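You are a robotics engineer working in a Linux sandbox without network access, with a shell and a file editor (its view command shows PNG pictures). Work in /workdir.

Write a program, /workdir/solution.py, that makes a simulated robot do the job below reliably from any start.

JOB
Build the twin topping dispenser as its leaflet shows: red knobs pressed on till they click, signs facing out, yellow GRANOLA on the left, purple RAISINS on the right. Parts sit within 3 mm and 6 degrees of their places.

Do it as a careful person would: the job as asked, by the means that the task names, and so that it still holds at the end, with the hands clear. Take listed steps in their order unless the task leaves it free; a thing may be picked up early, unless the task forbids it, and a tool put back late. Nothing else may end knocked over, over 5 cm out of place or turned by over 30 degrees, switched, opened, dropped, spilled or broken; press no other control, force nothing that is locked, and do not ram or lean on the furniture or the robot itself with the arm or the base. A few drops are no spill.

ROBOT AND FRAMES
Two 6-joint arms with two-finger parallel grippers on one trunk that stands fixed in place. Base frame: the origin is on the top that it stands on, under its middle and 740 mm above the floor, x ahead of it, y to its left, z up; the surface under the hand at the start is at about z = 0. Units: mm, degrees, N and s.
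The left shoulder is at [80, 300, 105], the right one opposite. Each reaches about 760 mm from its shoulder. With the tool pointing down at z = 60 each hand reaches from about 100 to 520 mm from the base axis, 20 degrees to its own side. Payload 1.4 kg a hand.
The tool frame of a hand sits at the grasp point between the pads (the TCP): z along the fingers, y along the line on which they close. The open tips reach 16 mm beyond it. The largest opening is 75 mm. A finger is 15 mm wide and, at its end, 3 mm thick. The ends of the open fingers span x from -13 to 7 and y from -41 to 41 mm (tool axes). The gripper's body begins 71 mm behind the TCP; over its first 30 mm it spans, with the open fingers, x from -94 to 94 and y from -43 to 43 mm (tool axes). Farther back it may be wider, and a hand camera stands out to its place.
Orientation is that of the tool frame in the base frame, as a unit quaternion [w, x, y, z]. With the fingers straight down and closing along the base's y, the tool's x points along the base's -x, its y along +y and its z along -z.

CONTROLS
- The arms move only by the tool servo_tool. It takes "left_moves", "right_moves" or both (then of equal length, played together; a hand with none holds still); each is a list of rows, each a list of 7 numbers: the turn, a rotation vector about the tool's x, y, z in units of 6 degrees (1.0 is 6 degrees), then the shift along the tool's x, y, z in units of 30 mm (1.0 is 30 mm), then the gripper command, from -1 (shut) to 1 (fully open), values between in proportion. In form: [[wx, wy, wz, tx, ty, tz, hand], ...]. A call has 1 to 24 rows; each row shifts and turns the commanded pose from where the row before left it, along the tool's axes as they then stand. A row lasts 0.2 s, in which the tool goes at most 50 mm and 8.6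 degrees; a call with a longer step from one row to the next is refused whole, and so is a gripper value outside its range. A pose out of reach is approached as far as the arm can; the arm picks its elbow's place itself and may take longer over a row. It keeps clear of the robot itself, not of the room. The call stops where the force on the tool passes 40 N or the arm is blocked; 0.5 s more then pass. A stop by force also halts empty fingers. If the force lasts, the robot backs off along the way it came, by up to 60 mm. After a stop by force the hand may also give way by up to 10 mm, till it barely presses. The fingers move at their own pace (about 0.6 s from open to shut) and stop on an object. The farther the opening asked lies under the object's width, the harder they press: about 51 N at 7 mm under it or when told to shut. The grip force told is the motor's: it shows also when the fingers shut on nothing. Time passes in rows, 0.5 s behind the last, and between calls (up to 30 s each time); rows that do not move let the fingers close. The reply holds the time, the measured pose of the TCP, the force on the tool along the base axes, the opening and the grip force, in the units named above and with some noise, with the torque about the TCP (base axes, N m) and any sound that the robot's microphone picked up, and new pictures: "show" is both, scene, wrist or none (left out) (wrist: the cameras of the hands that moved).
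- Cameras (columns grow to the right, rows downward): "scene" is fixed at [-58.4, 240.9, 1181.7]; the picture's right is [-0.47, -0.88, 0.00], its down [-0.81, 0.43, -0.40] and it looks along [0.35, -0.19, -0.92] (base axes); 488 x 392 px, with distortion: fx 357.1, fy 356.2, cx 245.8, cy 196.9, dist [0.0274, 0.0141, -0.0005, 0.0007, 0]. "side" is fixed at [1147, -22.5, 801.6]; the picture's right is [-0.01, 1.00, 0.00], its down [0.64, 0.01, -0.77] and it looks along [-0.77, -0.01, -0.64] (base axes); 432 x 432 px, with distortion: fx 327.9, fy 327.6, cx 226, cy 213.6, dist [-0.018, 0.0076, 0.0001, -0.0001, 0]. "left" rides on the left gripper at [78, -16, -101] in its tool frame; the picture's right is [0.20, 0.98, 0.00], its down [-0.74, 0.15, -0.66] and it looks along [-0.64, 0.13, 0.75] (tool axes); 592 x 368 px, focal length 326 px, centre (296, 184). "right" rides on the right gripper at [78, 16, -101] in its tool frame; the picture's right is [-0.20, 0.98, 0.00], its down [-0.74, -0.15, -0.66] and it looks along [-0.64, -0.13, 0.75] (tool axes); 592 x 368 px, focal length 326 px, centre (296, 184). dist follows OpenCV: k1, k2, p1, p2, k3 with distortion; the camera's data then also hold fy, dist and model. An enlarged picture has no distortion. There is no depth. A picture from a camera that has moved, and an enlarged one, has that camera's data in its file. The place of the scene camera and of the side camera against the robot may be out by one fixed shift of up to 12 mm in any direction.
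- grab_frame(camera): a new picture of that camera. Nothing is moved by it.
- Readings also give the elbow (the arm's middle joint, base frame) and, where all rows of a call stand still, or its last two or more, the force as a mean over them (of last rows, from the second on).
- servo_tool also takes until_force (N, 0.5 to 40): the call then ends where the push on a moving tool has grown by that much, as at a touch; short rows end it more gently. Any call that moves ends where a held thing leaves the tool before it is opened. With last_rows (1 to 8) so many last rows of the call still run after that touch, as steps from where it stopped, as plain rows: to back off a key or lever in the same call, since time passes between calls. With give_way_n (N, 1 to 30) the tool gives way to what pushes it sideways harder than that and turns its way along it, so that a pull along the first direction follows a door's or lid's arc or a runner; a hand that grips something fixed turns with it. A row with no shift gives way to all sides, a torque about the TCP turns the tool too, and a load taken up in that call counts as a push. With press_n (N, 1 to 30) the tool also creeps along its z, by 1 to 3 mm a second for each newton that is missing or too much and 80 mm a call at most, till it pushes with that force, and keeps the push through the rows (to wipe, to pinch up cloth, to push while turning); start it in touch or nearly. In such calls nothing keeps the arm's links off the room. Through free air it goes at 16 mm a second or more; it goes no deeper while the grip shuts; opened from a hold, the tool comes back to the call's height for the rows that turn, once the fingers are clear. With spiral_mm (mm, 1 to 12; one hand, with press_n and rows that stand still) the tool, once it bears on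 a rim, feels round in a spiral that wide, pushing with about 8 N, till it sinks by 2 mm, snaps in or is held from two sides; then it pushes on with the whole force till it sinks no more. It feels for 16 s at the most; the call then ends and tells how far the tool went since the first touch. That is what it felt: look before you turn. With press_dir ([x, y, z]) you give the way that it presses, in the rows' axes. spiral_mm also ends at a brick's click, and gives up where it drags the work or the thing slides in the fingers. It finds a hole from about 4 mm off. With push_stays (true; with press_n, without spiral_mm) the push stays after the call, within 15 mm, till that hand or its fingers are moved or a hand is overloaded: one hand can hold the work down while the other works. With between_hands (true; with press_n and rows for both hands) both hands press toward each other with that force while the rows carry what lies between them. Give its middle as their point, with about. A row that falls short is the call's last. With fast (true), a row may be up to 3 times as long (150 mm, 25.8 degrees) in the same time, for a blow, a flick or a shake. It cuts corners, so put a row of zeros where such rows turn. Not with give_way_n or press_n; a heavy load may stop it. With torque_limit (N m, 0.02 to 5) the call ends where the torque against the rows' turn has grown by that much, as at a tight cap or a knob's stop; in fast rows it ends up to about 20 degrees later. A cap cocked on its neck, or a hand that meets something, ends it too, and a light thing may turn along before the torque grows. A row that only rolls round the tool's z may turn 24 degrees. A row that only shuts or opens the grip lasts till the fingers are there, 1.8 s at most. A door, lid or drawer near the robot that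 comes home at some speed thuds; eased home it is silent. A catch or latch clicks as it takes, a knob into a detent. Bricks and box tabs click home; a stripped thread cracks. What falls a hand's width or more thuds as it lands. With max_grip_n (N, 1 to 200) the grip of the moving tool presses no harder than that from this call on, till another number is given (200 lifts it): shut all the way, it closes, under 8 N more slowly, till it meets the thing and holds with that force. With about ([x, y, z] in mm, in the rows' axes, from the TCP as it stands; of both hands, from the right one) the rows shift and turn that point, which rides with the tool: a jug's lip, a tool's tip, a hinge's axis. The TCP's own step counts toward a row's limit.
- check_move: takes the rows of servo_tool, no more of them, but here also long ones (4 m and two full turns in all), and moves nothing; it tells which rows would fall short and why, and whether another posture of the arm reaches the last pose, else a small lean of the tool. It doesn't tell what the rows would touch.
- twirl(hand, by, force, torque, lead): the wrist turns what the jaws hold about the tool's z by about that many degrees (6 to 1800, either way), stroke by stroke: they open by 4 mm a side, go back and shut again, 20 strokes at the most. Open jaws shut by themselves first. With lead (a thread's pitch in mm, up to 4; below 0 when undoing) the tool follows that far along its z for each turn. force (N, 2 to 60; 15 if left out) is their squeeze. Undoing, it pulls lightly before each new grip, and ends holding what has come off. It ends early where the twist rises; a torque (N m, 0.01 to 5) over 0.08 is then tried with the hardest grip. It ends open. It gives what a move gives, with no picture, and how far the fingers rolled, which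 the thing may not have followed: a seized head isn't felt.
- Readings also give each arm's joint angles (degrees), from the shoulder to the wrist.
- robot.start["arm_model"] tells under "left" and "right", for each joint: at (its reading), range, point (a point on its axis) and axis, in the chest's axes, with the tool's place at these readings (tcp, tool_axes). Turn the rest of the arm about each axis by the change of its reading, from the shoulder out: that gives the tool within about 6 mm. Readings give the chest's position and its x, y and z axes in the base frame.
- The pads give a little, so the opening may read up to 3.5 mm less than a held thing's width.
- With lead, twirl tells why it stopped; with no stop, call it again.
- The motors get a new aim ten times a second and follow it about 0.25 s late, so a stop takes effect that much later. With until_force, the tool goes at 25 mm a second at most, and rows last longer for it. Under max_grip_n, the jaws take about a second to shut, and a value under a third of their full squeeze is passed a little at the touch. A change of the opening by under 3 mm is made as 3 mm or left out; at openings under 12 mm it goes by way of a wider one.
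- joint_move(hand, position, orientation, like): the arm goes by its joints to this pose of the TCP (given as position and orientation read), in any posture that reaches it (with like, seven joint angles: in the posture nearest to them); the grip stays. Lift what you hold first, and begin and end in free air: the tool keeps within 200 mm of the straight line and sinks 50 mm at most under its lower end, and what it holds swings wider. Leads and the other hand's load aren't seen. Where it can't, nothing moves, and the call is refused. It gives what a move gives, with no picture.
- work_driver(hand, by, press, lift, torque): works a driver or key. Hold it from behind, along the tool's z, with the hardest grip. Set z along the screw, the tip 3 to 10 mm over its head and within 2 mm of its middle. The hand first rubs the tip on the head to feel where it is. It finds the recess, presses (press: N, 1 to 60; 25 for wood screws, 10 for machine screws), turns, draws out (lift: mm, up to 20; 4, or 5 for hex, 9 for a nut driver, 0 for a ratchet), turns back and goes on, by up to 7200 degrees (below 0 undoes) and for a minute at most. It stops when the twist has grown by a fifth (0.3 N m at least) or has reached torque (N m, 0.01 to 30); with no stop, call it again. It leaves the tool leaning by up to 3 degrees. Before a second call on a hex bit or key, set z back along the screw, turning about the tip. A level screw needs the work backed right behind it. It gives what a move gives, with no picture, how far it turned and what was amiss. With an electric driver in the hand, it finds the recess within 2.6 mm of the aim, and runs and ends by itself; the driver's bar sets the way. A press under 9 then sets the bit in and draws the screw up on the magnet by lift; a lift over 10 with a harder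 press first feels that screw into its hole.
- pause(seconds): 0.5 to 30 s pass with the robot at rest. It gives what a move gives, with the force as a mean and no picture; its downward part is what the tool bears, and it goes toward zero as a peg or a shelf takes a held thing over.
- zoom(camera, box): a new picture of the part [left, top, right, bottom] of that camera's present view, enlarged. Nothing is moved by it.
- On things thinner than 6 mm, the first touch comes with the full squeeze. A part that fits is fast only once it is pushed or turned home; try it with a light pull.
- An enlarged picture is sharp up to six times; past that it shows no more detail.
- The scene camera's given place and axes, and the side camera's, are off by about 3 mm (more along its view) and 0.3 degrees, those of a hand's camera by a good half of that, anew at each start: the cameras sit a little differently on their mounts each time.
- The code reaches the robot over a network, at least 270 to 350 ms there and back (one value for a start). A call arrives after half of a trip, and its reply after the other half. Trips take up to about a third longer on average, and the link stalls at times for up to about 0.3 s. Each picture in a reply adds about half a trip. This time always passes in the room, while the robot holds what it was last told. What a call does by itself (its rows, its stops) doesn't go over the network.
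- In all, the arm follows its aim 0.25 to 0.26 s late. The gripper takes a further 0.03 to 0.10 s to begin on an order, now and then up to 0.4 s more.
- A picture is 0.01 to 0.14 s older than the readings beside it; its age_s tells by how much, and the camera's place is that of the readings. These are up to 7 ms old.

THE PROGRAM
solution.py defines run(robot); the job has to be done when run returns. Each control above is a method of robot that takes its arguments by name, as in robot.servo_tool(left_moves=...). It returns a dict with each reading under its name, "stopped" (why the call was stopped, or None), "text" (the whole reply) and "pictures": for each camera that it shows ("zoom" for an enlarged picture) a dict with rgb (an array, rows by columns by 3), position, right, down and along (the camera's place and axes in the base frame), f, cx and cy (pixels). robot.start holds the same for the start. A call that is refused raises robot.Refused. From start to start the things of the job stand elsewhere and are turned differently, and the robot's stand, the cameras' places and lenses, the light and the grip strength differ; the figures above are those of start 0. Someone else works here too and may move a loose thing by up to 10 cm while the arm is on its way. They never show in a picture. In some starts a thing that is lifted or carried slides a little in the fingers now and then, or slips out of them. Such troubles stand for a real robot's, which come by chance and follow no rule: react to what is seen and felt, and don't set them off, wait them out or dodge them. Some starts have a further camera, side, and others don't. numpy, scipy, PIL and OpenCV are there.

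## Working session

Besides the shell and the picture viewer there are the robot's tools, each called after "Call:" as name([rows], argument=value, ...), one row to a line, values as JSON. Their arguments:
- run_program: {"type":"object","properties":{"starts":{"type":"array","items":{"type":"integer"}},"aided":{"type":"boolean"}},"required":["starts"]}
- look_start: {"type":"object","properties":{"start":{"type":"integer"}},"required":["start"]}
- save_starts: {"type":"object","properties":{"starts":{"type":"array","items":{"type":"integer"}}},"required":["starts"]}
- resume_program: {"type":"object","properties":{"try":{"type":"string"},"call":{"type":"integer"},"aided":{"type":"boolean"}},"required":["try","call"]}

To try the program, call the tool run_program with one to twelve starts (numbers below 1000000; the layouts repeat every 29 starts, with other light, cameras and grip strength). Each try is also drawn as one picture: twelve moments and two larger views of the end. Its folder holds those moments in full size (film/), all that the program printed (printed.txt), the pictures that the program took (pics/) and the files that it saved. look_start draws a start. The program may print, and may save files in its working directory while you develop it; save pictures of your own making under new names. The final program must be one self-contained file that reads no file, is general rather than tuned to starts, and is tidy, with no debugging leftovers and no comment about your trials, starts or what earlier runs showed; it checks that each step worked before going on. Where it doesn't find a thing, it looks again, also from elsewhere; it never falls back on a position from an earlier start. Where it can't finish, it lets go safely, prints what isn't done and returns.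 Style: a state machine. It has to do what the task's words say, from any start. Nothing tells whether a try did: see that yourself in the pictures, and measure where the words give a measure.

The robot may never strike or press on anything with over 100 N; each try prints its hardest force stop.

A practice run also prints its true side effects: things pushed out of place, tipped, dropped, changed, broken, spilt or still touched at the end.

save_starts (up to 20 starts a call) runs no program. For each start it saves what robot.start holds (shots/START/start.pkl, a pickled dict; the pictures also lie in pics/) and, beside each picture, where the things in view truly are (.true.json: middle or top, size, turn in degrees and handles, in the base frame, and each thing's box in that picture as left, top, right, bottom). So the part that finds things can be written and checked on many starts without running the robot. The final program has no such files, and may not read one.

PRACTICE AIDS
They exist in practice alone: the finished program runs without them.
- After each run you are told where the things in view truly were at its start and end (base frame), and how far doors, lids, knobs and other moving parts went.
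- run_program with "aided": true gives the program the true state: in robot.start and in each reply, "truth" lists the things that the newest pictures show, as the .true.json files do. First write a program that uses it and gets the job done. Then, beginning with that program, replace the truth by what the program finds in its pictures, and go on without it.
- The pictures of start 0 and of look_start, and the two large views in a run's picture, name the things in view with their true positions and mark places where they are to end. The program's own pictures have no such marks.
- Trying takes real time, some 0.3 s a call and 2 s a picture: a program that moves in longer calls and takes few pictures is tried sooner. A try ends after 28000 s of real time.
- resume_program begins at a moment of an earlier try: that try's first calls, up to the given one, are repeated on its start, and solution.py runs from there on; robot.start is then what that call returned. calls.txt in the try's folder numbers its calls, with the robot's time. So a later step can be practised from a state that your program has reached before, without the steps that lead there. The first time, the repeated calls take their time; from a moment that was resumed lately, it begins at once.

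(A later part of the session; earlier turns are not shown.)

```bash
cd /workdir; sed -n 305,388p src/j_job.py; cat src/a_base.py src/e_arm.py
```

```text
        source = [moved(move.thing.pose, offset) @ move.hold for offset in LIFT[0, [0, -1]]]
        return self.allowed(self.way_tools(move.hold)) and (not taking or self.allowed(source))

    def way_tools(self, hold):
        return [self.place(offset) @ hold for offset in self.move.way]

    def allowed(self, tools):
        """Ask the robot about poses of the hand, and about some around the last; what it refuses is shunned."""
        arm, margin = self.move.arm, max(6 - len(self.bench.taboo) // 2, 0)
        postures = arm.solve(np.array([*tools, *(moved(tools[-1], margin * step) for step in (X, Y, -X, -Y, -Z))]))
        if self.rig.allows(arm, postures[leeway(postures) > -9], spare(self.move.width)):
            return True
        self.bench.taboo.append((arm, postures[len(tools) - 1]))
        return False

    def approach(self):
        arm, thing = self.move.arm, self.move.thing
        tool = thing.pose @ self.move.hold
        self.make_way(arm, [self.posture(arm, tool)])
        self.set_opening(arm, spare(self.move.width))
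        if not self.arrive(arm, moved(tool, STAND_OFF * backward(tool)), lambda: self.sight.look(thing, arm)):
            return self.choose
        self.rig.settle(arm, 2, 1)
        self.sight.look(thing, arm)
        way, angle = apart(tool, thing.pose @ self.move.hold)
        return self.grasp if way < 10 and angle < 10 else self.choose

    def grasp(self):
        arm, thing, hold = self.move.arm, self.move.thing, self.move.hold
        tool = thing.pose @ hold
        self.rig.line(arm, moved(tool, 16 * backward(tool)))
        self.rig.line(arm, tool)
        if arm.lag() > 6:
            raise Setback("the fingers met something")
        self.rig.settle(arm, 1.0, 2)
        self.rig.grip(arm, 0)
        miss = twist(shift(-PAD) @ inv(arm.hand.pose) @ thing.pose @ hold @ shift(PAD)) * (0, 1, 0, 1, 0, 1)
        if abs(arm.gap + 1.5 - self.move.width) > 4:
            raise Setback(f"the fingers shut to {arm.gap} mm")
        arm.load, lift = thing, LIFT[0, 0] if thing.parent is None else self.bench.stand.pose[:3, :3] @ thing.kind.ways[0, -3]
        thing.station, thing.stuck = None, False
        thing.ride_on(arm.hand, arm.hand.pose @ shift(PAD) @ untwist(miss) @ shift(-PAD) @ inv(hold))
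        self.sight.unsettle(thing)
        self.rig.line(arm, moved(tool, lift))
        return self.carry

    def check_load(self, afar=False):
        arm = self.carrier
        if abs(arm.gap + 1.5 - self.move.width) > 7:
            raise Lost(arm.load)
        self.sight.look(arm.load, arm, afar)

    def place(self, offset):
        """Where the carried part is to be at an offset of its way."""
        site = self.move.target
        if site.station is None:
            return moved(site.pose @ self.move.twin, offset)
        return moved(self.bench.seat(site.thing.kind, site.station) @ self.move.twin, self.bench.stand.pose[:3, :3] @ offset)

    def tool_at(self, offset):
        return self.place(offset) @ inv(self.move.thing.local)

    def carry(self):
        arm, thing = self.carrier, self.carrier.load
        self.check_load()
        base = self.bench.base_of(thing.kind, self.station) if thing.kind.base in BASES else None
        if (thing.kind.name, self.station) not in self.open_seats() or base and not self.sits(base):
            self.station = None
        move = plan_move(self.bench, thing, self.station, arm, self.move.width, self.move.cost + 3)
        if not np.isfinite(move.cost):
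            return self.lay_aside
        self.move = move
        if not self.allowed(self.way_tools(inv(thing.local))):
            return self.carry
        self.stage, self.probes, self.snaps = 0, 0, self.rig.snaps
        postures, seated = [self.posture(arm, self.tool_at(offset)) for offset in self.move.way[:-2]], self.move.target.station is not None
        if seated:
            self.watch(arm, postures, apply(self.place(self.move.way[-3]), thing.shape.skin))
        else:
            self.make_way(arm, postures)
        way, angle = apart(thing.pose, self.place(self.move.way[-3]))
        if seated and way < 15 and angle < 15:
            self.stage = len(self.move.way) - 3
        elif not self.arrive(arm, self.tool_at(self.move.way[0]), self.check_load):
"""Builds the twin topping dispenser with a two-armed robot. Units: mm, degrees, N."""
import contextlib
import itertools
import re

import cv2
import numpy as np
from scipy import ndimage
from scipy.spatial import ConvexHull

cv2.setNumThreads(1)

# ---------------------------------------------------------------- poses

X, Y, Z = np.eye(3)
SIDE = {"left": 1, "right": -1}
OTHER = {"left": "right", "right": "left"}


def unit(v):
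    v = np.asarray(v, float)
    return v / np.maximum(np.linalg.norm(v, axis=-1, keepdims=True), 1e-12)


def norm(v):
    return float(np.linalg.norm(v))


def cross(a, b):
    return a[..., [1, 2, 0]] * b[..., [2, 0, 1]] - a[..., [2, 0, 1]] * b[..., [1, 2, 0]]


def wrap(deg, period=360.0):
    return (deg + period / 2) % period - period / 2


def shift(x, y=None, z=None):
    T = np.eye(4)
    T[:3, 3] = x if y is None else (x, y, z)
    return T


def turn(axis, deg=None):
    """A turn by deg about axis, or by a rotation vector in degrees."""
    w = np.asarray(axis, float) if deg is None else unit(axis) * deg
    T = np.eye(4)
    T[:3, :3] = cv2.Rodrigues(np.radians(w))[0]
    return T


def hinged(point, axis, deg):
    return shift(point) @ turn(axis, deg) @ shift(np.negative(point))


def inv(T):
    U = np.eye(4)
    U[:3, :3] = T[:3, :3].T
    U[:3, 3] = -U[:3, :3] @ T[:3, 3]
    return U


def apply(T, points):
    return np.asarray(points, float) @ T[:3, :3].T + T[:3, 3]


def rotvec(T):
    return np.degrees(cv2.Rodrigues(np.ascontiguousarray(T[:3, :3]))[0].ravel())


def twist(T):
    """The six numbers of a pose: rotation vector, then shift."""
    return np.concatenate([rotvec(T), T[:3, 3]])


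def untwist(d):
    T = turn(d[:3])
    T[:3, 3] = d[3:]
    return T


def mirror(x=1, y=1):
    return np.diag([x, y, 1.0, 1.0])


def turns(axis, count):
    return np.array([turn(axis, 360 * k / count) for k in range(count)])


def moved(T, step):
    """Poses shifted by a step along the base axes."""
    T = np.array(T)
    T[..., :3, 3] += step
    return T


def flat(x, y, yaw, z=0.0):
    return shift(x, y, z) @ turn(Z, yaw)


def yaw_of(T):
    return float(np.degrees(np.arctan2(T[1, 0], T[0, 0])))


def apart(A, B):
    """Distance and angle between two poses."""
    return norm(A[:3, 3] - B[:3, 3]), norm(rotvec(inv(A) @ B))


def blend(A, B, s):
    T = A @ turn(rotvec(inv(A) @ B) * s)
    T[:3, 3] = A[:3, 3] + s * (B[:3, 3] - A[:3, 3])
    return T


def axes_pose(point, x, y, z):
    U, _, Vt = np.linalg.svd(np.column_stack([x, y, z]))
    T = shift(point)
    T[:3, :3] = U @ Vt
    return T


def quaternion_pose(point, q):
    w, v = q[0], np.array(q[1:])
    return shift(point) @ turn(v, 2 * np.degrees(np.arctan2(norm(v), w)))


# ---------------------------------------------------------------- the arms

LOW = np.array([-148.0, -88.0, 22.0, -89.0, -84.0, -119.0])
HIGH = np.array([148.0, 118.0, 175.0, 89.0, 84.0, 119.0])
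LINKS = np.array([[0, 0, 0], [20, 0, 0], [0, 0, 264], [245, 0, 60], [74, 0, 0], [0, 0, 0]], float)
JOINT_AXES = (2, 1, 1, 1, 2, 0)
TOOL = shift(166.3, 0, -44) @ turn(Y, 90)
WIDEST, NARROWEST = 75.0, 14.0
BASE_DOUBT = (0.5, 0.6, 0.1, 10, 6, 2.5)
JOINT_DOUBT = (0.8, 0.6, 0.6, 2.8, 2.3, 3.5)
MOUNT_DOUBT = (0.2, 0.2, 0.2, 1.2, 1.2, 1.2)
FRICTION = np.array([0.13, 0.24, 0.3, 0.3, 0.18, 0.16])
STIFFNESS = 1000 * np.array([80, 80, 80, 10, 10, 10])
WOBBLE = np.array([0.25, 0.25, 0.25, 1.0, 1.0, 1.0])


def link_steps(q):
    """Each link's pose in the link before it, for joint angles of any leading shape."""
    a = np.radians(np.asarray(q, float) - (0, 0, 90, 0, 0, 0))
    step = np.zeros(a.shape + (4, 4))
    step[..., :3, 3], step[..., 3, 3] = LINKS, 1
    for k, axis in enumerate(JOINT_AXES):
        i, j = (axis + 1) % 3, (axis + 2) % 3
        step[..., k, axis, axis] = 1
        step[..., k, i, i] = step[..., k, j, j] = np.cos(a[..., k])
        step[..., k, j, i], step[..., k, i, j] = np.sin(a[..., k]), -np.sin(a[..., k])
    return step


def frames(base, q, tool=TOOL):
    """Poses of the six links and the tool."""
    chain = list(itertools.accumulate(np.moveaxis(link_steps(q), -3, 0), np.matmul, initial=base))[1:]
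    return np.stack(chain + [chain[-1] @ tool], -3)


def inverse(T):
    """Joint angles for tool poses seen from the shoulder; NaN where the arm is too short."""
    x, y, z = T[..., :3, 0], T[..., :3, 1], T[..., :3, 2]
    wrist = T[..., :3, 3] - TOOL[0, 3] * z + TOOL[2, 3] * x
    heading = np.arctan2(wrist[..., 1], wrist[..., 0])
    c, s = np.cos(heading), np.sin(heading)
    swing = np.arcsin(np.clip(c * z[..., 1] - s * z[..., 0], -1, 1))
    pitch = np.arctan2(-z[..., 2], c * z[..., 0] + s * z[..., 1])
    pitch = np.where(pitch < -np.pi / 2, pitch + 2 * np.pi, pitch)
    up = np.stack([np.sin(pitch) * c, np.sin(pitch) * s, np.cos(pitch)], -1)
    roll = np.arctan2((y * up).sum(-1), -(x * up).sum(-1))
    u = np.hypot(wrist[..., 0], wrist[..., 1]) - LINKS[1, 0] - LINKS[4, 0] * np.cos(pitch)
    v = wrist[..., 2] + LINKS[4, 0] * np.sin(pitch)
    upper, fore, span = LINKS[2, 2], norm(LINKS[3]), np.hypot(u, v)
    cosine = (upper ** 2 + span ** 2 - fore ** 2) / (2 * upper * span)
    lean = np.arctan2(u, v) - np.arccos(np.where(np.abs(cosine) <= 1, cosine, np.nan))
    slope = np.arctan2(upper * np.cos(lean) - v, u - upper * np.sin(lean)) + np.arctan2(LINKS[3, 2], LINKS[3, 0])
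    return np.degrees(np.stack([heading, lean, slope - lean + np.pi / 2, pitch - slope, swing, roll], -1))


def leeway(q):
    """Degrees to the nearest joint limit or to a wrist over the first axis; negative if out of reach."""
    lean, slope, pitch = np.moveaxis(np.radians(np.cumsum(q[..., 1:4], -1) - (0, 90, 90)), -1, 0)
    out = LINKS[1, 0] + LINKS[2, 2] * np.sin(lean) + LINKS[3, 0] * np.cos(slope) + LINKS[3, 2] * np.sin(slope) \
        + LINKS[4, 0] * np.cos(pitch)
    return np.nan_to_num(np.minimum(np.minimum(q - LOW, HIGH - q).min(-1), (out - 90) / 4), nan=-99.0)


def row_of_balls(first, last, radius, count):
    return np.c_[np.linspace(first, last, count), np.full(count, radius)]


def finger_balls():
    """Balls (x, y, z, r) that fill the finger on the side of +y when the gripper is shut."""
    rows = ((14, -8, 2, 3), (9, -14, 2.5, 3), (3, -22, 3.3, 3), (-4, -30, 4.2, 3), (-12, -37, 5.3, 3),
            (-22, -45, 6.6, 3), (-34, -57, 8.3, 4), (-48, -76, 10, 4), (-63, -97, 12, 5))
    return np.vstack([row_of_balls((x + r, r, z), (7 - r, r, z), r, count) for z, x, r, count in rows])


def body_balls(camera):
    rails = [row_of_balls((-85, y, -75), (-4, y, -75), 17, 4) for y in (-29, 0, 29)]
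    head = camera + (5, 0, -7)
    return np.vstack(rails + [row_of_balls((-44, 0, -105), (-44, 0, -165), 35, 3), [(-82, 0, -98, 20), (*head, 21)],
                              row_of_balls((-8, 5, -117), head - (22, 0, 0), 9, 5)])


FINGER_BALLS = finger_balls()
LINK_BALLS = {1: row_of_balls((0, 0, 0), (0, 0, 264), (50, 44, 40, 39, 40, 45, 50), 7),
              2: row_of_balls((35, 0, 55), (245, 0, 60), (48, 43, 39, 39, 43, 46), 6),
              3: np.vstack([row_of_balls((74, 0, 35), (74, 0, 72), 44, 2), [(30, 0, 45, 48)]])}
LINK_COUNT = sum(len(balls) for balls in LINK_BALLS.values())
MAST = np.vstack([[(0, 0, 10, 58)], row_of_balls((0, 0, 60), (-119, 4, 658), 36, 14), [(-119, 4, 700, 55)]])
PLATES = np.vstack([row_of_balls((60, y - 80, -18), (60, y + 80, -18), 48, 5) for y in (300, -300)])
COLUMNS = np.vstack([row_of_balls((60, y, 40), (60, y, 90), 52, 2) for y in (300, -300)])
FURNITURE = np.vstack([MAST, PLATES, COLUMNS])
KEEP_OUT = np.vstack([MAST, PLATES + (0, 0, 0, 4), COLUMNS + (0, 0, 0, 14)])


class Arm:
    """One arm: what it reads, what it was last told, and where its hand truly is."""

    def __init__(self, name, belief, start, finger):
        self.name, self.belief = name, belief
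        self.shoulder = shift(60, 300 * SIDE[name], 105)
        self.base = parent = Node(self.shoulder)
        belief.doubt(self.base, BASE_DOUBT)
        self.links, self.joints = [], []
        for axis, spread in zip(JOINT_AXES, JOINT_DOUBT):
            self.links.append(Node(np.eye(4), parent))
            parent = Node(np.eye(4), self.links[-1], basis=np.eye(6)[:, [axis]])
            self.joints.append(parent)
            belief.doubt(parent, [spread])
        self.hand = Node(TOOL, parent)
        belief.doubt(self.hand, WOBBLE)
        reading = quaternion_pose(start[name + "_position"], start[name + "_orientation"])
        camera = camera_pose(start["pictures"][name])
        self.picture_bias = camera[:3, 3] - apply(reading, (78, -16 * SIDE[name], -101))
        self.mount = inv(reading) @ moved(camera, -self.picture_bias)
        self.camera = Node(self.mount, self.hand)
        belief.doubt(self.camera, MOUNT_DOUBT)
        self.fingers = [Node(mirror(1, side), self.hand, finger) for side in (1, -1)]
        self.body = body_balls(self.mount[:3, 3])
        self.q, self.load, self.opening, self.trail, self.jolted = np.zeros(6), None, WIDEST, [], False
        self.read(start)
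        self.rest()

    def rest(self):
        """Take it that the robot's command for this arm is where the arm is."""
        self.aim, self.goal, self.trim, self.heading = self.reading, self.q, np.zeros(6), np.zeros(6)

    def commands(self, path):
        """Poses that lead the hand through joint readings: friction makes each joint trail in the way it last went."""
        leads, self.trim = [], self.trim * np.exp(-norm(path[-1] - self.goal) / 150)
        for step in np.diff([self.q, *path], axis=0):
            self.heading = np.clip(self.heading + step / (0.25 * FRICTION), -1, 1)
            leads.append(FRICTION * self.heading)
        return self.trimmed(path + leads)

    def trimmed(self, q):
        """The poses to ask for, so that the soft joints come to these readings under the load."""
        if self.load is not None:
            middles = (self.frames(q)[:, 6] @ self.load.local @ shift(self.load.shape.middle))[:, :3, 3]
            q = q + self.load.kind.weight * self.bend(q, middles)[..., 2]
        return self.reading_at(np.clip(q + self.trim, LOW - 0.5, HIGH + 0.5))

    def read(self, reply):
        self.gap, self.force = reply[self.name + "_finger_gap"], np.array(reply[self.name + "_wrist_force"])
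        self.stand_at(quaternion_pose(reply[self.name + "_position"], reply[self.name + "_orientation"]))
        for finger, side in zip(self.fingers, (1, -1)):
            finger.local = shift(0, side * self.gap / 2, 0) @ mirror(1, side)

    def read_picture(self, picture):
        self.stand_at(moved(camera_pose(picture), -self.picture_bias) @ inv(self.mount))

    def stand_at(self, reading):
        """Take a new reading of the tool; what the joints' offsets don't explain fades with the way gone."""
        q = inverse(inv(self.shoulder) @ reading)
        q = self.q if np.isnan(q).any() else q
        keep = np.exp(-0.005 - norm(q - self.q) / 40)
        self.q, self.reading = q, reading
        self.hand.local = blend(TOOL, self.hand.local, keep)
        self.belief.doubt(self.hand, WOBBLE * np.sqrt(1 - keep ** 2), keep)
        for link, step in zip(self.links, link_steps(q)):
            link.local = step

    def lag(self):
        """How many mm the hand still lacks to its goal."""
        return apart(self.reading_at(self.goal), self.reading)[0]

    def stray(self):
        """How far the load, or else the fingers, are from where the goal has them."""
        points = FINGER_BALLS[:15, :3] if self.load is None else apply(self.load.local, self.load.shape.skin)
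        return float(np.linalg.norm(apply(self.reading_at(self.goal), points) - apply(self.reading, points), axis=1).mean())

    def offsets(self):
        return np.array([rotvec(joint.local)[axis] for joint, axis in zip(self.joints, JOINT_AXES)])

    def solve(self, T):
        """The joint readings at which the hand truly has these poses."""
        return inverse(inv(self.base.pose) @ T @ inv(self.hand.local) @ TOOL) - self.offsets()

    def frames(self, q):
        return frames(self.base.pose, q + self.offsets(), self.hand.local)

    def reading_at(self, q):
        return frames(self.shoulder, q)[..., 6, :, :]

    def bend(self, q, point):
        """By how many degrees each joint's command has to lead for each newton that is pushed through a point."""
        F = self.frames(q)
        axes = np.stack([F[..., k, :3, axis] for k, axis in enumerate(JOINT_AXES)], -2)
        return np.degrees(cross(axes, point[..., None, :] - F[..., :6, :3, 3])) / STIFFNESS[:, None]

    def hand_balls(self, gap):
        """Balls (x, y, z, r) of the hand in its own frame, for openings of any leading shape."""
        finger = FINGER_BALLS + np.multiply.outer(np.asarray(gap) / 2, (0, 1, 0, 0))[..., None, :]
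        body = np.broadcast_to(self.body, finger.shape[:-2] + self.body.shape)
        return np.concatenate([finger, finger * (1, -1, 1, 1), body], -2)

    def balls(self, q, gap):
        """Balls of the hand and then of the links, in the base frame."""
        F = self.frames(q)
        parts = [(6, self.hand_balls(gap)), *LINK_BALLS.items()]
        return np.concatenate([carry(F[..., k, :, :], balls) for k, balls in parts], -2)


class Push:
    """An arm that bears on a point. Each soft joint is led by just what the force takes, so the hand keeps its attitude."""

    def __init__(self, arm, point):
        self.arm, self.point, self.rest, self.start, self.bend = arm, point, arm.goal, arm.q, arm.bend(arm.goal, point)
        self.lead = np.nan_to_num(inverse(inv(arm.shoulder) @ arm.aim) - arm.goal)

    def goals(self, force, sways):
        """The joint readings to aim at, making up for what the arm and the work have yielded, with the line of the
        force shifted by each of the sways."""
        lost = np.linalg.lstsq(self.bend, self.arm.q - self.start, rcond=None)[0]
        lost *= min(0.6 * norm(force) / (norm(lost) + 1e-9), 1)
        leads = [self.arm.bend(self.rest, self.point + sway) @ (force + lost) for sway in sways]
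        return np.clip(self.rest + leads, LOW + 1 - self.lead, HIGH - 1 - self.lead)


def carry(T, balls):
    centres = balls[..., :3] @ np.swapaxes(T[..., :3, :3], -1, -2) + T[..., None, :3, 3]
    return np.concatenate([centres, np.broadcast_to(balls[..., 3:], centres.shape[:-1] + (1,))], -1)
```

```bash
cd /workdir; cat src/f_rig.py src/g_kinds.py
```

```text
# ---------------------------------------------------------------- talking to the robot

TRAVEL, CREEP = 38.0, 9.0
TRIM_LIMIT = np.array([2, 2.5, 2.5, 6, 5, 5])


class Setback(Exception):
    """A step didn't work out; the text says why."""


def resample(corners, count):
    """Points at even steps of the index along a chain of corners."""
    corners = np.asarray(corners, float)
    return np.column_stack([np.interp(count, np.arange(len(corners)), column) for column in corners.T])


def paced(arm, corners, pace):
    """Joint readings, one for each row, that follow the corners at up to pace mm a row and ease in and out."""
    index = np.linspace(0, len(corners) - 1, 24 * len(corners) - 23)
    q = resample(corners, index)
    T = arm.reading_at(q)
    way = np.linalg.norm(np.diff(T[:, :3, 3], axis=0), axis=1)
    angle = np.degrees(np.linalg.norm(np.diff(T[:, :3, :3], axis=0), axis=(1, 2))) / np.sqrt(2)
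    effort = np.max([way, 5.0 * angle, 4.0 * np.abs(np.diff(q, axis=0)).max(1)], axis=0) / pace
    effort = np.cumsum(np.r_[0, effort + 1e-6])
    for count in itertools.count(1):
        steps = np.minimum(np.minimum(np.arange(count) + 1, count - np.arange(count)) / 2.5, 1)
        if steps.sum() >= effort[-1]:
            return resample(corners, np.interp(np.cumsum(steps) / steps.sum() * effort[-1], effort, index))


def shadowed(eye, points, balls):
    """Which points have one of the balls between them and the eye."""
    rays = points - eye
    ahead = np.clip((balls[:, :3] - eye) @ rays.T / (rays ** 2).sum(1), 0, 1)
    return (np.linalg.norm(eye + ahead[..., None] * rays - balls[:, None, :3], axis=2) < balls[:, 3:]).any(0)


def split_long_steps(starts, poses):
    """Each arm's poses, with more put in where a step is longer than a row may be, and the index of each."""
    index, filled = [], {arm: [] for arm in poses}
    for k in range(len(next(iter(poses.values())))):
        steps = {arm: (p[k - 1] if k else starts[arm], p[k]) for arm, p in poses.items()}
        count = int(max(np.max(np.divide(apart(*step), (48, 8.3))) for step in steps.values())) + 1
        index += [k] * count
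        for arm, step in steps.items():
            filled[arm] += [blend(*step, (n + 1) / count) for n in range(count)]
    return filled, index


def rows_through(arm, poses, opening):
    steps = [twist(inv(a) @ b) for a, b in itertools.pairwise([arm.aim, *poses])]
    return [[*(s[:3] / 6).tolist(), *(s[3:] / 30).tolist(), 2 * float(opening) / WIDEST - 1] for s in steps]


class Rig:
    """Both arms and all cameras."""

    def __init__(self, robot):
        self.robot, self.belief = robot, Belief()
        finger = finger_shape()
        self.arms = {name: Arm(name, self.belief, robot.start, finger) for name in SIDE}
        self.cameras = {name: arm.camera for name, arm in self.arms.items()}
        self.lenses = {name: (p["f"], np.array([p["cx"], p["cy"]]), np.array(p["rgb"].shape[1::-1]))
                       for name, p in robot.start["pictures"].items()}
        self.snaps = 0
        self.fixed = [name for name in self.lenses if name not in SIDE]
        for name in self.fixed:
            self.cameras[name] = Node(camera_pose(robot.start["pictures"][name]))
            self.belief.doubt(self.cameras[name], (0.3, 0.3, 0.3, 8, 8, 9))

    def call(self, control, **arguments):
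        try:
            reply = getattr(self.robot, control)(**arguments)
        except self.robot.Refused as refusal:
            raise Setback(f"{control} was refused: {refusal}")
        self.snaps += bool(re.search(r"heard.*(snap|click)", reply["text"]))
        for name, arm in self.arms.items():
            if name + "_position" in reply:
                arm.read(reply)
        return reply

    def play(self, paths, **options):
        """Send each arm through its joint readings, one a row. Gives the last reply."""
        count = max(len(path) for path in paths.values())
        paths = {arm: np.asarray(path)[np.minimum(np.arange(count), len(path) - 1)] for arm, path in paths.items()}
        poses, index = split_long_steps({arm: arm.aim for arm in paths}, {arm: arm.commands(q) for arm, q in paths.items()})
        for first in range(0, len(index), 24):
            part = slice(first, first + 24)
            moves = {arm.name + "_moves": rows_through(arm, poses[arm][part], arm.opening) for arm in paths}
            reply = self.call("servo_tool", **moves, **options)
            for arm, q in paths.items():
                arm.aim, arm.goal = poses[arm][part][-1], q[index[part][-1]]
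                arm.trail = [*arm.trail, *q[index[part]]][-60:]
            if reply["stopped"] or "out of reach" in reply["text"]:
                for arm in paths:
                    arm.rest()
                    arm.jolted = True
                raise Setback(f"the move stopped: {reply['stopped'] or 'out of reach'}")
        return reply

    def allows(self, arm, postures, opening):
        """Whether the robot would let the arm go through these postures without meeting its own body."""
        way = resample([arm.goal, lifted(arm.goal, VIA_POSTURES[0], 1), lifted(postures[0], VIA_POSTURES[0], 1), postures[0]],
                       np.linspace(0, 3, 25 - len(postures))[1:])
        rows = rows_through(arm, arm.reading_at(np.vstack([way, postures])), opening)
        text = self.call("check_move", **{arm.name + "_moves": rows})["text"]
        short = re.search(r"fall short: row ([\d, ]+).*body", text)
        return not short or max(map(int, short[1].split(","))) <= len(way)

    def move(self, routes, pace=TRAVEL, slack=15.0, **options):
        """Take each arm from where it is through the corners of its route, to within slack mm."""
        reply = self.play({arm: paced(arm, [arm.goal, *route], pace) for arm, route in routes.items()}, **options)
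        for arm in routes:
            if arm.lag() > slack:
                arm.jolted = True
                raise Setback(f"the {arm.name} arm is held back")
        return reply

    def line(self, arm, T, pace=CREEP, **options):
        """Take the hand straight to a pose."""
        start = arm.frames(arm.goal)[6]
        way, angle = apart(start, T)
        q = arm.solve(np.array([blend(start, T, s) for s in np.linspace(0, 1, int(way / 10 + angle / 3) + 2)[1:]]))
        if leeway(q).min() < -1:
            raise Setback(f"the {arm.name} arm doesn't reach")
        return self.move({arm: q}, pace, **options)

    def settle(self, arm, within, tries=3):
        """Trim the command till the hand is within so many mm of its goal."""
        for _ in range(tries):
            if arm.stray() < within:
                break
            arm.trim = np.clip(arm.trim + 0.55 * (arm.goal - arm.q), -TRIM_LIMIT, TRIM_LIMIT)
            self.play({arm: [arm.goal]})

    def bear(self, push, force, sways=()):
        """Bring a push to a force and sway it, and tell whether the robot lets the command go that far."""
        arm, goals = push.arm, push.goals(force, [np.zeros(3), *sways])
        path = np.vstack([paced(arm, [arm.goal, goals[0]], CREEP), goals[1:]])
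        rows = rows_through(arm, arm.trimmed(path[-24:]), arm.opening)
        if "fall short: row" in self.call("check_move", **{arm.name + "_moves": rows})["text"]:
            return False
        self.play({arm: path})
        return True

    def relax(self, push):
        self.move({push.arm: [push.rest]}, 2 * CREEP, slack=40)

    def grip(self, arm, opening, **options):
        arm.opening = float(np.clip(opening, 0, WIDEST))
        return self.play({arm: [arm.goal]}, **options)

    def blockers(self, camera):
        """Balls of the robot that stand in a camera's way; its own fingers are modelled as shapes."""
        return np.vstack([FURNITURE] + [arm.balls(arm.q, arm.gap) for arm in self.arms.values() if arm.name != camera])

    def pixels(self, camera, points):
        f, centre, _ = self.lenses[camera]
        c = apply(inv(self.cameras[camera].pose), points)
        return centre + f * c[..., :2] / np.maximum(c[..., 2:], 1.0)

    def sees(self, camera, points):
        """The share of the points that lie in a camera's picture and clear of the robot."""
        pixels, eye = self.pixels(camera, points), self.cameras[camera].pose[:3, 3]
        inside = np.all((pixels > 0) & (pixels < self.lenses[camera][2]), axis=1)
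        return float((inside & ~shadowed(eye, points, self.blockers(camera))).mean())

    def picture(self, camera, box=None):
        if box is None:
            picture = self.call("grab_frame", camera=camera)["pictures"][camera]
        else:
            picture = self.call("zoom", camera=camera, box=[int(b) for b in box])["pictures"]["zoom"]
        if camera in self.arms:
            self.arms[camera].read_picture(picture)
        return picture

    def view(self, camera, points=None):
        """A view of all that a hand's camera sees, or one enlarged on the points; None if they are out of sight."""
        box = None
        if points is not None:
            size = self.lenses[camera][2]
            pixels = np.clip(self.pixels(camera, points), 0, size)
            if np.ptp(pixels, axis=0).min() < 6:
                return None
            span = size * np.clip(((np.ptp(pixels, axis=0) + 8) / size).max(), 1 / 6, 0.98)
            corner = np.clip((pixels.min(0) + pixels.max(0) - span) / 2, 0, size - span)
            box = (*corner, *(corner + span))
        return View(self.picture(camera, box), self.cameras[camera], self.blockers(camera))

    def panorama(self, camera, points, detail):
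        """One view, with detail pixels to the mm, pieced together from enlargements that cover the points."""
        f, centre, size = self.lenses[camera]
        scale = max(detail * self.cameras[camera].pose[2, 3] / f, 1.1)
        pixels = self.pixels(camera, points)
        pixels = pixels[np.all((pixels > 0) & (pixels < size), axis=1)]
        low, high, span = pixels.min(0), pixels.max(0), size / scale
        counts = np.ceil((high - low) / (0.94 * span)).astype(int)
        rgb = np.zeros((*(scale * (high - low)).astype(int)[::-1], 3), np.uint8)
        filled = np.zeros(rgb.shape[:2], bool)
        for tile in sorted(itertools.product(*map(range, counts)), key=lambda tile: norm(tile - (counts - 1) / 2)):
            middle = low + (np.array(tile) + 0.5) * (high - low) / counts
            if np.all(np.abs(pixels - middle) < span / 2, axis=1).any():
                corner = np.clip(middle - span / 2, 0, size - span)
                part = self.picture(camera, (*corner, *(corner + span)))
                k = scale * f / part["f"]
                offset = scale * (centre - low) - 0.5 - k * (np.array([part["cx"], part["cy"]]) - 0.5)
                piece = cv2.warpAffine(part["rgb"], np.c_[k * np.eye(2), offset], rgb.shape[1::-1], None, cv2.INTER_LINEAR)
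                own = cv2.erode(np.uint8(piece.any(2)), np.ones((5, 5))) > 0
                both = own & filled
                gain = np.median((rgb[both] + 1.0) / (piece[both] + 1.0), axis=0) if both.sum() > 200 else 1.0
                rgb[own], filled = np.clip(piece[own] * gain, 0, 255), filled | own
        rgb[~filled] = np.median(rgb[filled][::9], axis=0)
        cx, cy = scale * (centre - low)
        return View({"rgb": rgb, "f": scale * f, "cx": cx, "cy": cy}, self.cameras[camera], self.blockers(camera))


# ---------------------------------------------------------------- how each kind of part is held and put in

PAD = np.array([-2.0, 0.0, 8.0])


def pinch(point, axis, width, cost=0.0, depth=PAD[2]):
    """Holds (tool pose in the part, width, cost) that close along an axis on a point, from all around that axis."""
    axis = unit(axis)
    first = unit(cross(axis, X if abs(axis[2]) > 0.9 else Z))
    frame = axes_pose(point, first, axis, cross(first, axis))
    return [(frame @ flip @ lean @ shift(-PAD[0], 0, -depth), width, cost) for flip in turns(Z, 2) for lean in turns(Y, 40)]


def pushes(point, lowest):
    """Holds in which the fingertips, a little apart, stand before a point to push it along y."""
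    finger = FINGER_BALLS + (0, NARROWEST / 2, 0, 0)
    holds = []
    for lean, side, roll in itertools.product(range(0, 61, 15), range(-40, 41, 20), turns(Z, 8)):
        tool = turn(X, 180 + lean) @ turn(Y, side) @ roll
        x, y, z, r = carry(tool, np.vstack([finger, finger * (1, -1, 1, 1)])).T
        rise = lowest - (z - r).min()
        first = np.argmax(np.where(z + rise - r < 2 * point[2] - lowest, y + r, -np.inf))
        holds.append((moved(tool, (point[0] - x[first], point[1] - 1 - y[first] - r[first], rise)), 0.0, 0.0))
    return holds


def shallow(point, axis, width, face, cost):
    """Holds that close along an axis on a flat thing and reach almost through to its far face, at point."""
    holds = []
    for tool, _, _ in pinch(point, axis, width):
        tips = carry(tool, FINGER_BALLS * (1, 0, 1, 1))
        first = tips[np.argmin(tips[:, :3] @ face - tips[:, 3])]
        holds += [(moved(tool, point + first[3] * face - first[:3]), width, cost)] * int(tool[:3, 2] @ face < -0.75)
    return holds


def downward(heights, drops=(0,)):
    """Ways straight down, one for each height at which the part may be let go."""
    return [[(0, 0, h) for h in (*heights, drop)] for drop in drops]


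SIGNS, BASES = ("granola", "raisins"), ("housing", "hopper")
HALF_TURN = turn(Z, 180)
LOOKALIKES = {"stand": [HALF_TURN], "pan": [HALF_TURN], "housing": [turn(Z, 90)], "wheel": [HALF_TURN],
              "hopper": list(turns(Z, 4)[1:]), "leaflet": [shift(105, 0, 0), shift(-105, 0, 0)]}

PLAY = {"pan": (2.2, 7, 4), "chute": (1.5, 1.5, 5), "housing": (2, 2, 4), "wheel": (1.8, 1.4, 4), "knob": (1.3, 4, 1.3),
        "hopper": (2, 2, 4), "granola": (1.7, 1.1, 4), "raisins": (1.7, 1.1, 4), "cover": (2.4, 2.4, 4)}
THRUST = np.array([0, 1, -0.55])
FALLS = {"pan": [(182.9, 0)], "chute": [(180, 0), (76.2, 0)], "housing": [(180, 0), (90, 0), (0, 90)], "wheel": [(-58, 0)],
         "knob": [(61, 0), (180, 0)], "hopper": [(180, 0), (-90, 0), (0, 90), (0, -90), (96, 0)],
         "granola": [(90, 0), (-90, 0)], "raisins": [(90, 0), (-90, 0)], "cover": [(151, 0), (180, 0)]}
SPINS = {"chute": Z, "knob": Z, "wheel": Y}
WEIGHTS = {"hopper": 1.3, "granola": 0.1, "raisins": 0.1}
CLARITY = {"hopper": 0.64, "leaflet": 0.8}
LEANS = {"pan": hinged((0, 52, 0), X, -1.8)}
MISFITS = {"pan": [shift(0, -4, 0), shift(0, -9, 0), shift(0, 3, 0) @ hinged((0, -52, 0), X, 4.4),
                   shift(3.5, 0, 0) @ hinged((-37, 0, 0), Y, -4.3), shift(-3.5, 0, 0) @ hinged((37, 0, 0), Y, 4.3)],
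           "wheel": [shift(0, 0, 4), shift(0, 0, 9), turn(Y, 20), turn(Y, 40)]}


class Kind:
    """Each way lists offsets from the seat: those where the part is lined up, one just inside the base part,
    and the one where it is let go."""

    def __init__(self, name, shape, symmetry=None, holds=(), seat=None, base=None, ways=()):
        self.name, self.shape, self.seat, self.base = name, shape, seat, base
        self.symmetry = np.eye(4)[None] if symmetry is None else symmetry
        self.looks = [np.eye(4)] + LOOKALIKES.get(name, [])
        self.misfits = [np.eye(4)] + MISFITS.get(name, [shift(0, 0, 4), shift(0, 0, 9)])
        self.weight, self.lean, self.clarity = WEIGHTS.get(name, 0.5), LEANS.get(name, np.eye(4)), CLARITY.get(name, 1)
        self.ways = np.array(ways, float)
        rests = [turn(X, a) @ turn(Y, b) for a, b in [(0, 0), *FALLS.get(name, [])]]
        self.rests = [moved(R, -Z * apply(R, shape.hull)[:, 2].min()) for R in rests]
        self.perches = self.rests[:2 if name == "knob" else 1]
        self.delivered = moved(self.rests[0], 4 * Z * (name in SIGNS))
        twins = {min(map(tuple, (self.symmetry @ hold[0] + 1e-4).round(1).reshape(-1, 16))): hold for hold in holds}
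        self.holds = list(twins.values())
        self.play, self.spin = np.array(PLAY.get(name, (1, 1, 1))), SPINS.get(name, np.zeros(3))
        self.lead = shape.skin[shape.skin[:, 2] < 26]

    def period(self, rest):
        """The turn on the table after which the thing looks the same again."""
        return 360 / np.isclose((rest @ self.symmetry @ inv(rest))[:, 2, 2], 1).sum()

    def twin(self, pose, like):
        """Of the poses that look the same as this one, the one nearest to like."""
        twins = pose @ self.symmetry
        best = twins[np.argmax((twins[:, :3, :3] * like[:3, :3]).sum((1, 2)))]
        return best @ turn(self.spin * rotvec(inv(best) @ like))


def make_kinds():
    quarters = turns(Z, 4)[:, :3, :3]
    pan = pinch((0, -65.5, 16), X, 27.2, 0, 10) + pinch((0, 53.2, 13), Y, 2.4, 1, 10) \
        + [h for x in (-38.8, 38.8) for y in (0, -37) for h in pinch((x, y, 14), X, 2.4, 1 - y / 37, 10)] \
        + [h for x in (-24, 24) for h in pinch((x, -53.2, 13), Y, 2.4, 2, 10)]
    housing = pinch((0, 0, 28), X, 58) + pinch((0, 0, 22), Y, 58, 1) + pinch((27.5, 0, 33), X, 3, 4) \
        + [h for x in (-15, 15) for h in pinch((x, 27.5, 34), Y, 3, 6, 10)]
    wheel = pinch((0, 0, 17), X, 24.6) + pinch((0, 0, 19), Y, 44, 0.5, 10) + pinch((0, -41, 0), X, 10, 1.5)
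    hopper = [h for R in quarters for y in (-27, 0, 27) for h in pinch(R @ (46.75, y, 94), R @ X, 2.5, abs(y) / 15)]
    sign = pinch((0, 0, 33), Y, 4, 0.5, 11) + pinch((0, 0, 32), X, 50, 0, 11) \
        + [h for side in (1, -1) for h in shallow(np.array([0, -1.4 * side, 29]), X, 50, side * Y, 3)]
    cover = [h for a in range(0, 90, 18) for h in pinch((0, 0, 23), turn(Z, a)[:3, 0], 23.4, 0, 9)]
    along_wall = [[(0, -11, 42), (0, 0.2, 28.5), (0, 0.2, 20.5), (0, 0.2, drop)] for drop in (14, 17, 20)]
    signs = [Kind(name, sign_shape(tint), None, sign, shift(0, -50.7, 195), "hopper", along_wall)
             for name, tint in zip(SIGNS, ("yellow", "purple"))]
    under_shelf = [[(x, y, z), (0, short, z), (0, short, 10), (0, short, drop), (0, end, drop)]
                   for x, y in ((0, -87), (-120, -25), (120, -25)) for z in (18, 40)
                   for short, end, drop in ((-8, 1.5, 0.7), (-20, -17, 1.5))]
    kinds = [
        Kind("stand", stand_shape()), Kind("rack", rack_shape(), turns(Z, 2)), Kind("leaflet", leaflet_shape()),
        Kind("pan", pan_shape(), None, pan, shift(0, -18.7, 9.8), None, under_shelf),
        Kind("chute", chute_shape(), turns(Z, 24), pinch((0, 0, 33), X, 57) + pinch((0, 0, 17), X, 43.4, 2), shift(0, 0, 57.4), None,
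             downward((62, 31, 23), (0, 8, 12, 16))),
        Kind("housing", housing_shape(), turns(Z, 2), housing, shift(0, 0, 95.4), None, downward((32, 16, 6), (0, 3))),
        Kind("wheel", wheel_shape(), turns(Y, 6), wheel, shift(0, 0, 127.6), "housing", downward((44, 19.5, 7), (0, 3))),
        Kind("knob", knob_shape(), turns(Z, 24), pinch((0, 0, 22), X, 40.8) + pinch((0, 0, 22), X, 40.8, 0.5, 12),
             shift(0, -38.5, 127.6) @ ALONG_Y, "wheel", [[(0, -y, 0) for y in (32, 18, 9, 4)]]),
        Kind("hopper", hopper_shape(), None, hopper, shift(0, 0, 127.6), "housing", downward((34, 11.5, 2))),
        *signs,
        Kind("cover", cover_shape(), turns(Z, 4), cover, shift(0, 0, 226.6), "hopper", downward((24, 10, 3), (0, 2)))]
    return {kind.name: kind for kind in kinds}


STOCK = {"leaflet": 1, "stand": 1, "pan": 2, "wheel": 2, "knob": 2, "granola": 1, "raisins": 1, "rack": 1, "housing": 2,
         "cover": 2, "chute": 2, "hopper": 2}
STEPS = (("pan", "pan"), ("chute", "chute"), ("housing", "housing"), ("wheel", "wheel"), ("knob", "knob"),
         ("hopper", "hopper"), SIGNS, ("cover", "cover"))


class Thing(Node):
    """A thing that lies on the table, rides in a hand, or sits at a station of the stand."""

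    def __init__(self, kind, pose):
        super().__init__(pose, shape=kind.shape)
        self.kind, self.station, self.relays = kind, None, 0
        self.tumbled = self.unread = self.proven = self.stuck = False

    def ride_on(self, parent, pose):
        self.parent = parent
        self.pose = pose

    @property
    def carried(self):
        return self.parent is not None and not isinstance(self.parent, Thing)

    @property
    def middle(self):
        return apply(self.pose, self.shape.middle)
```

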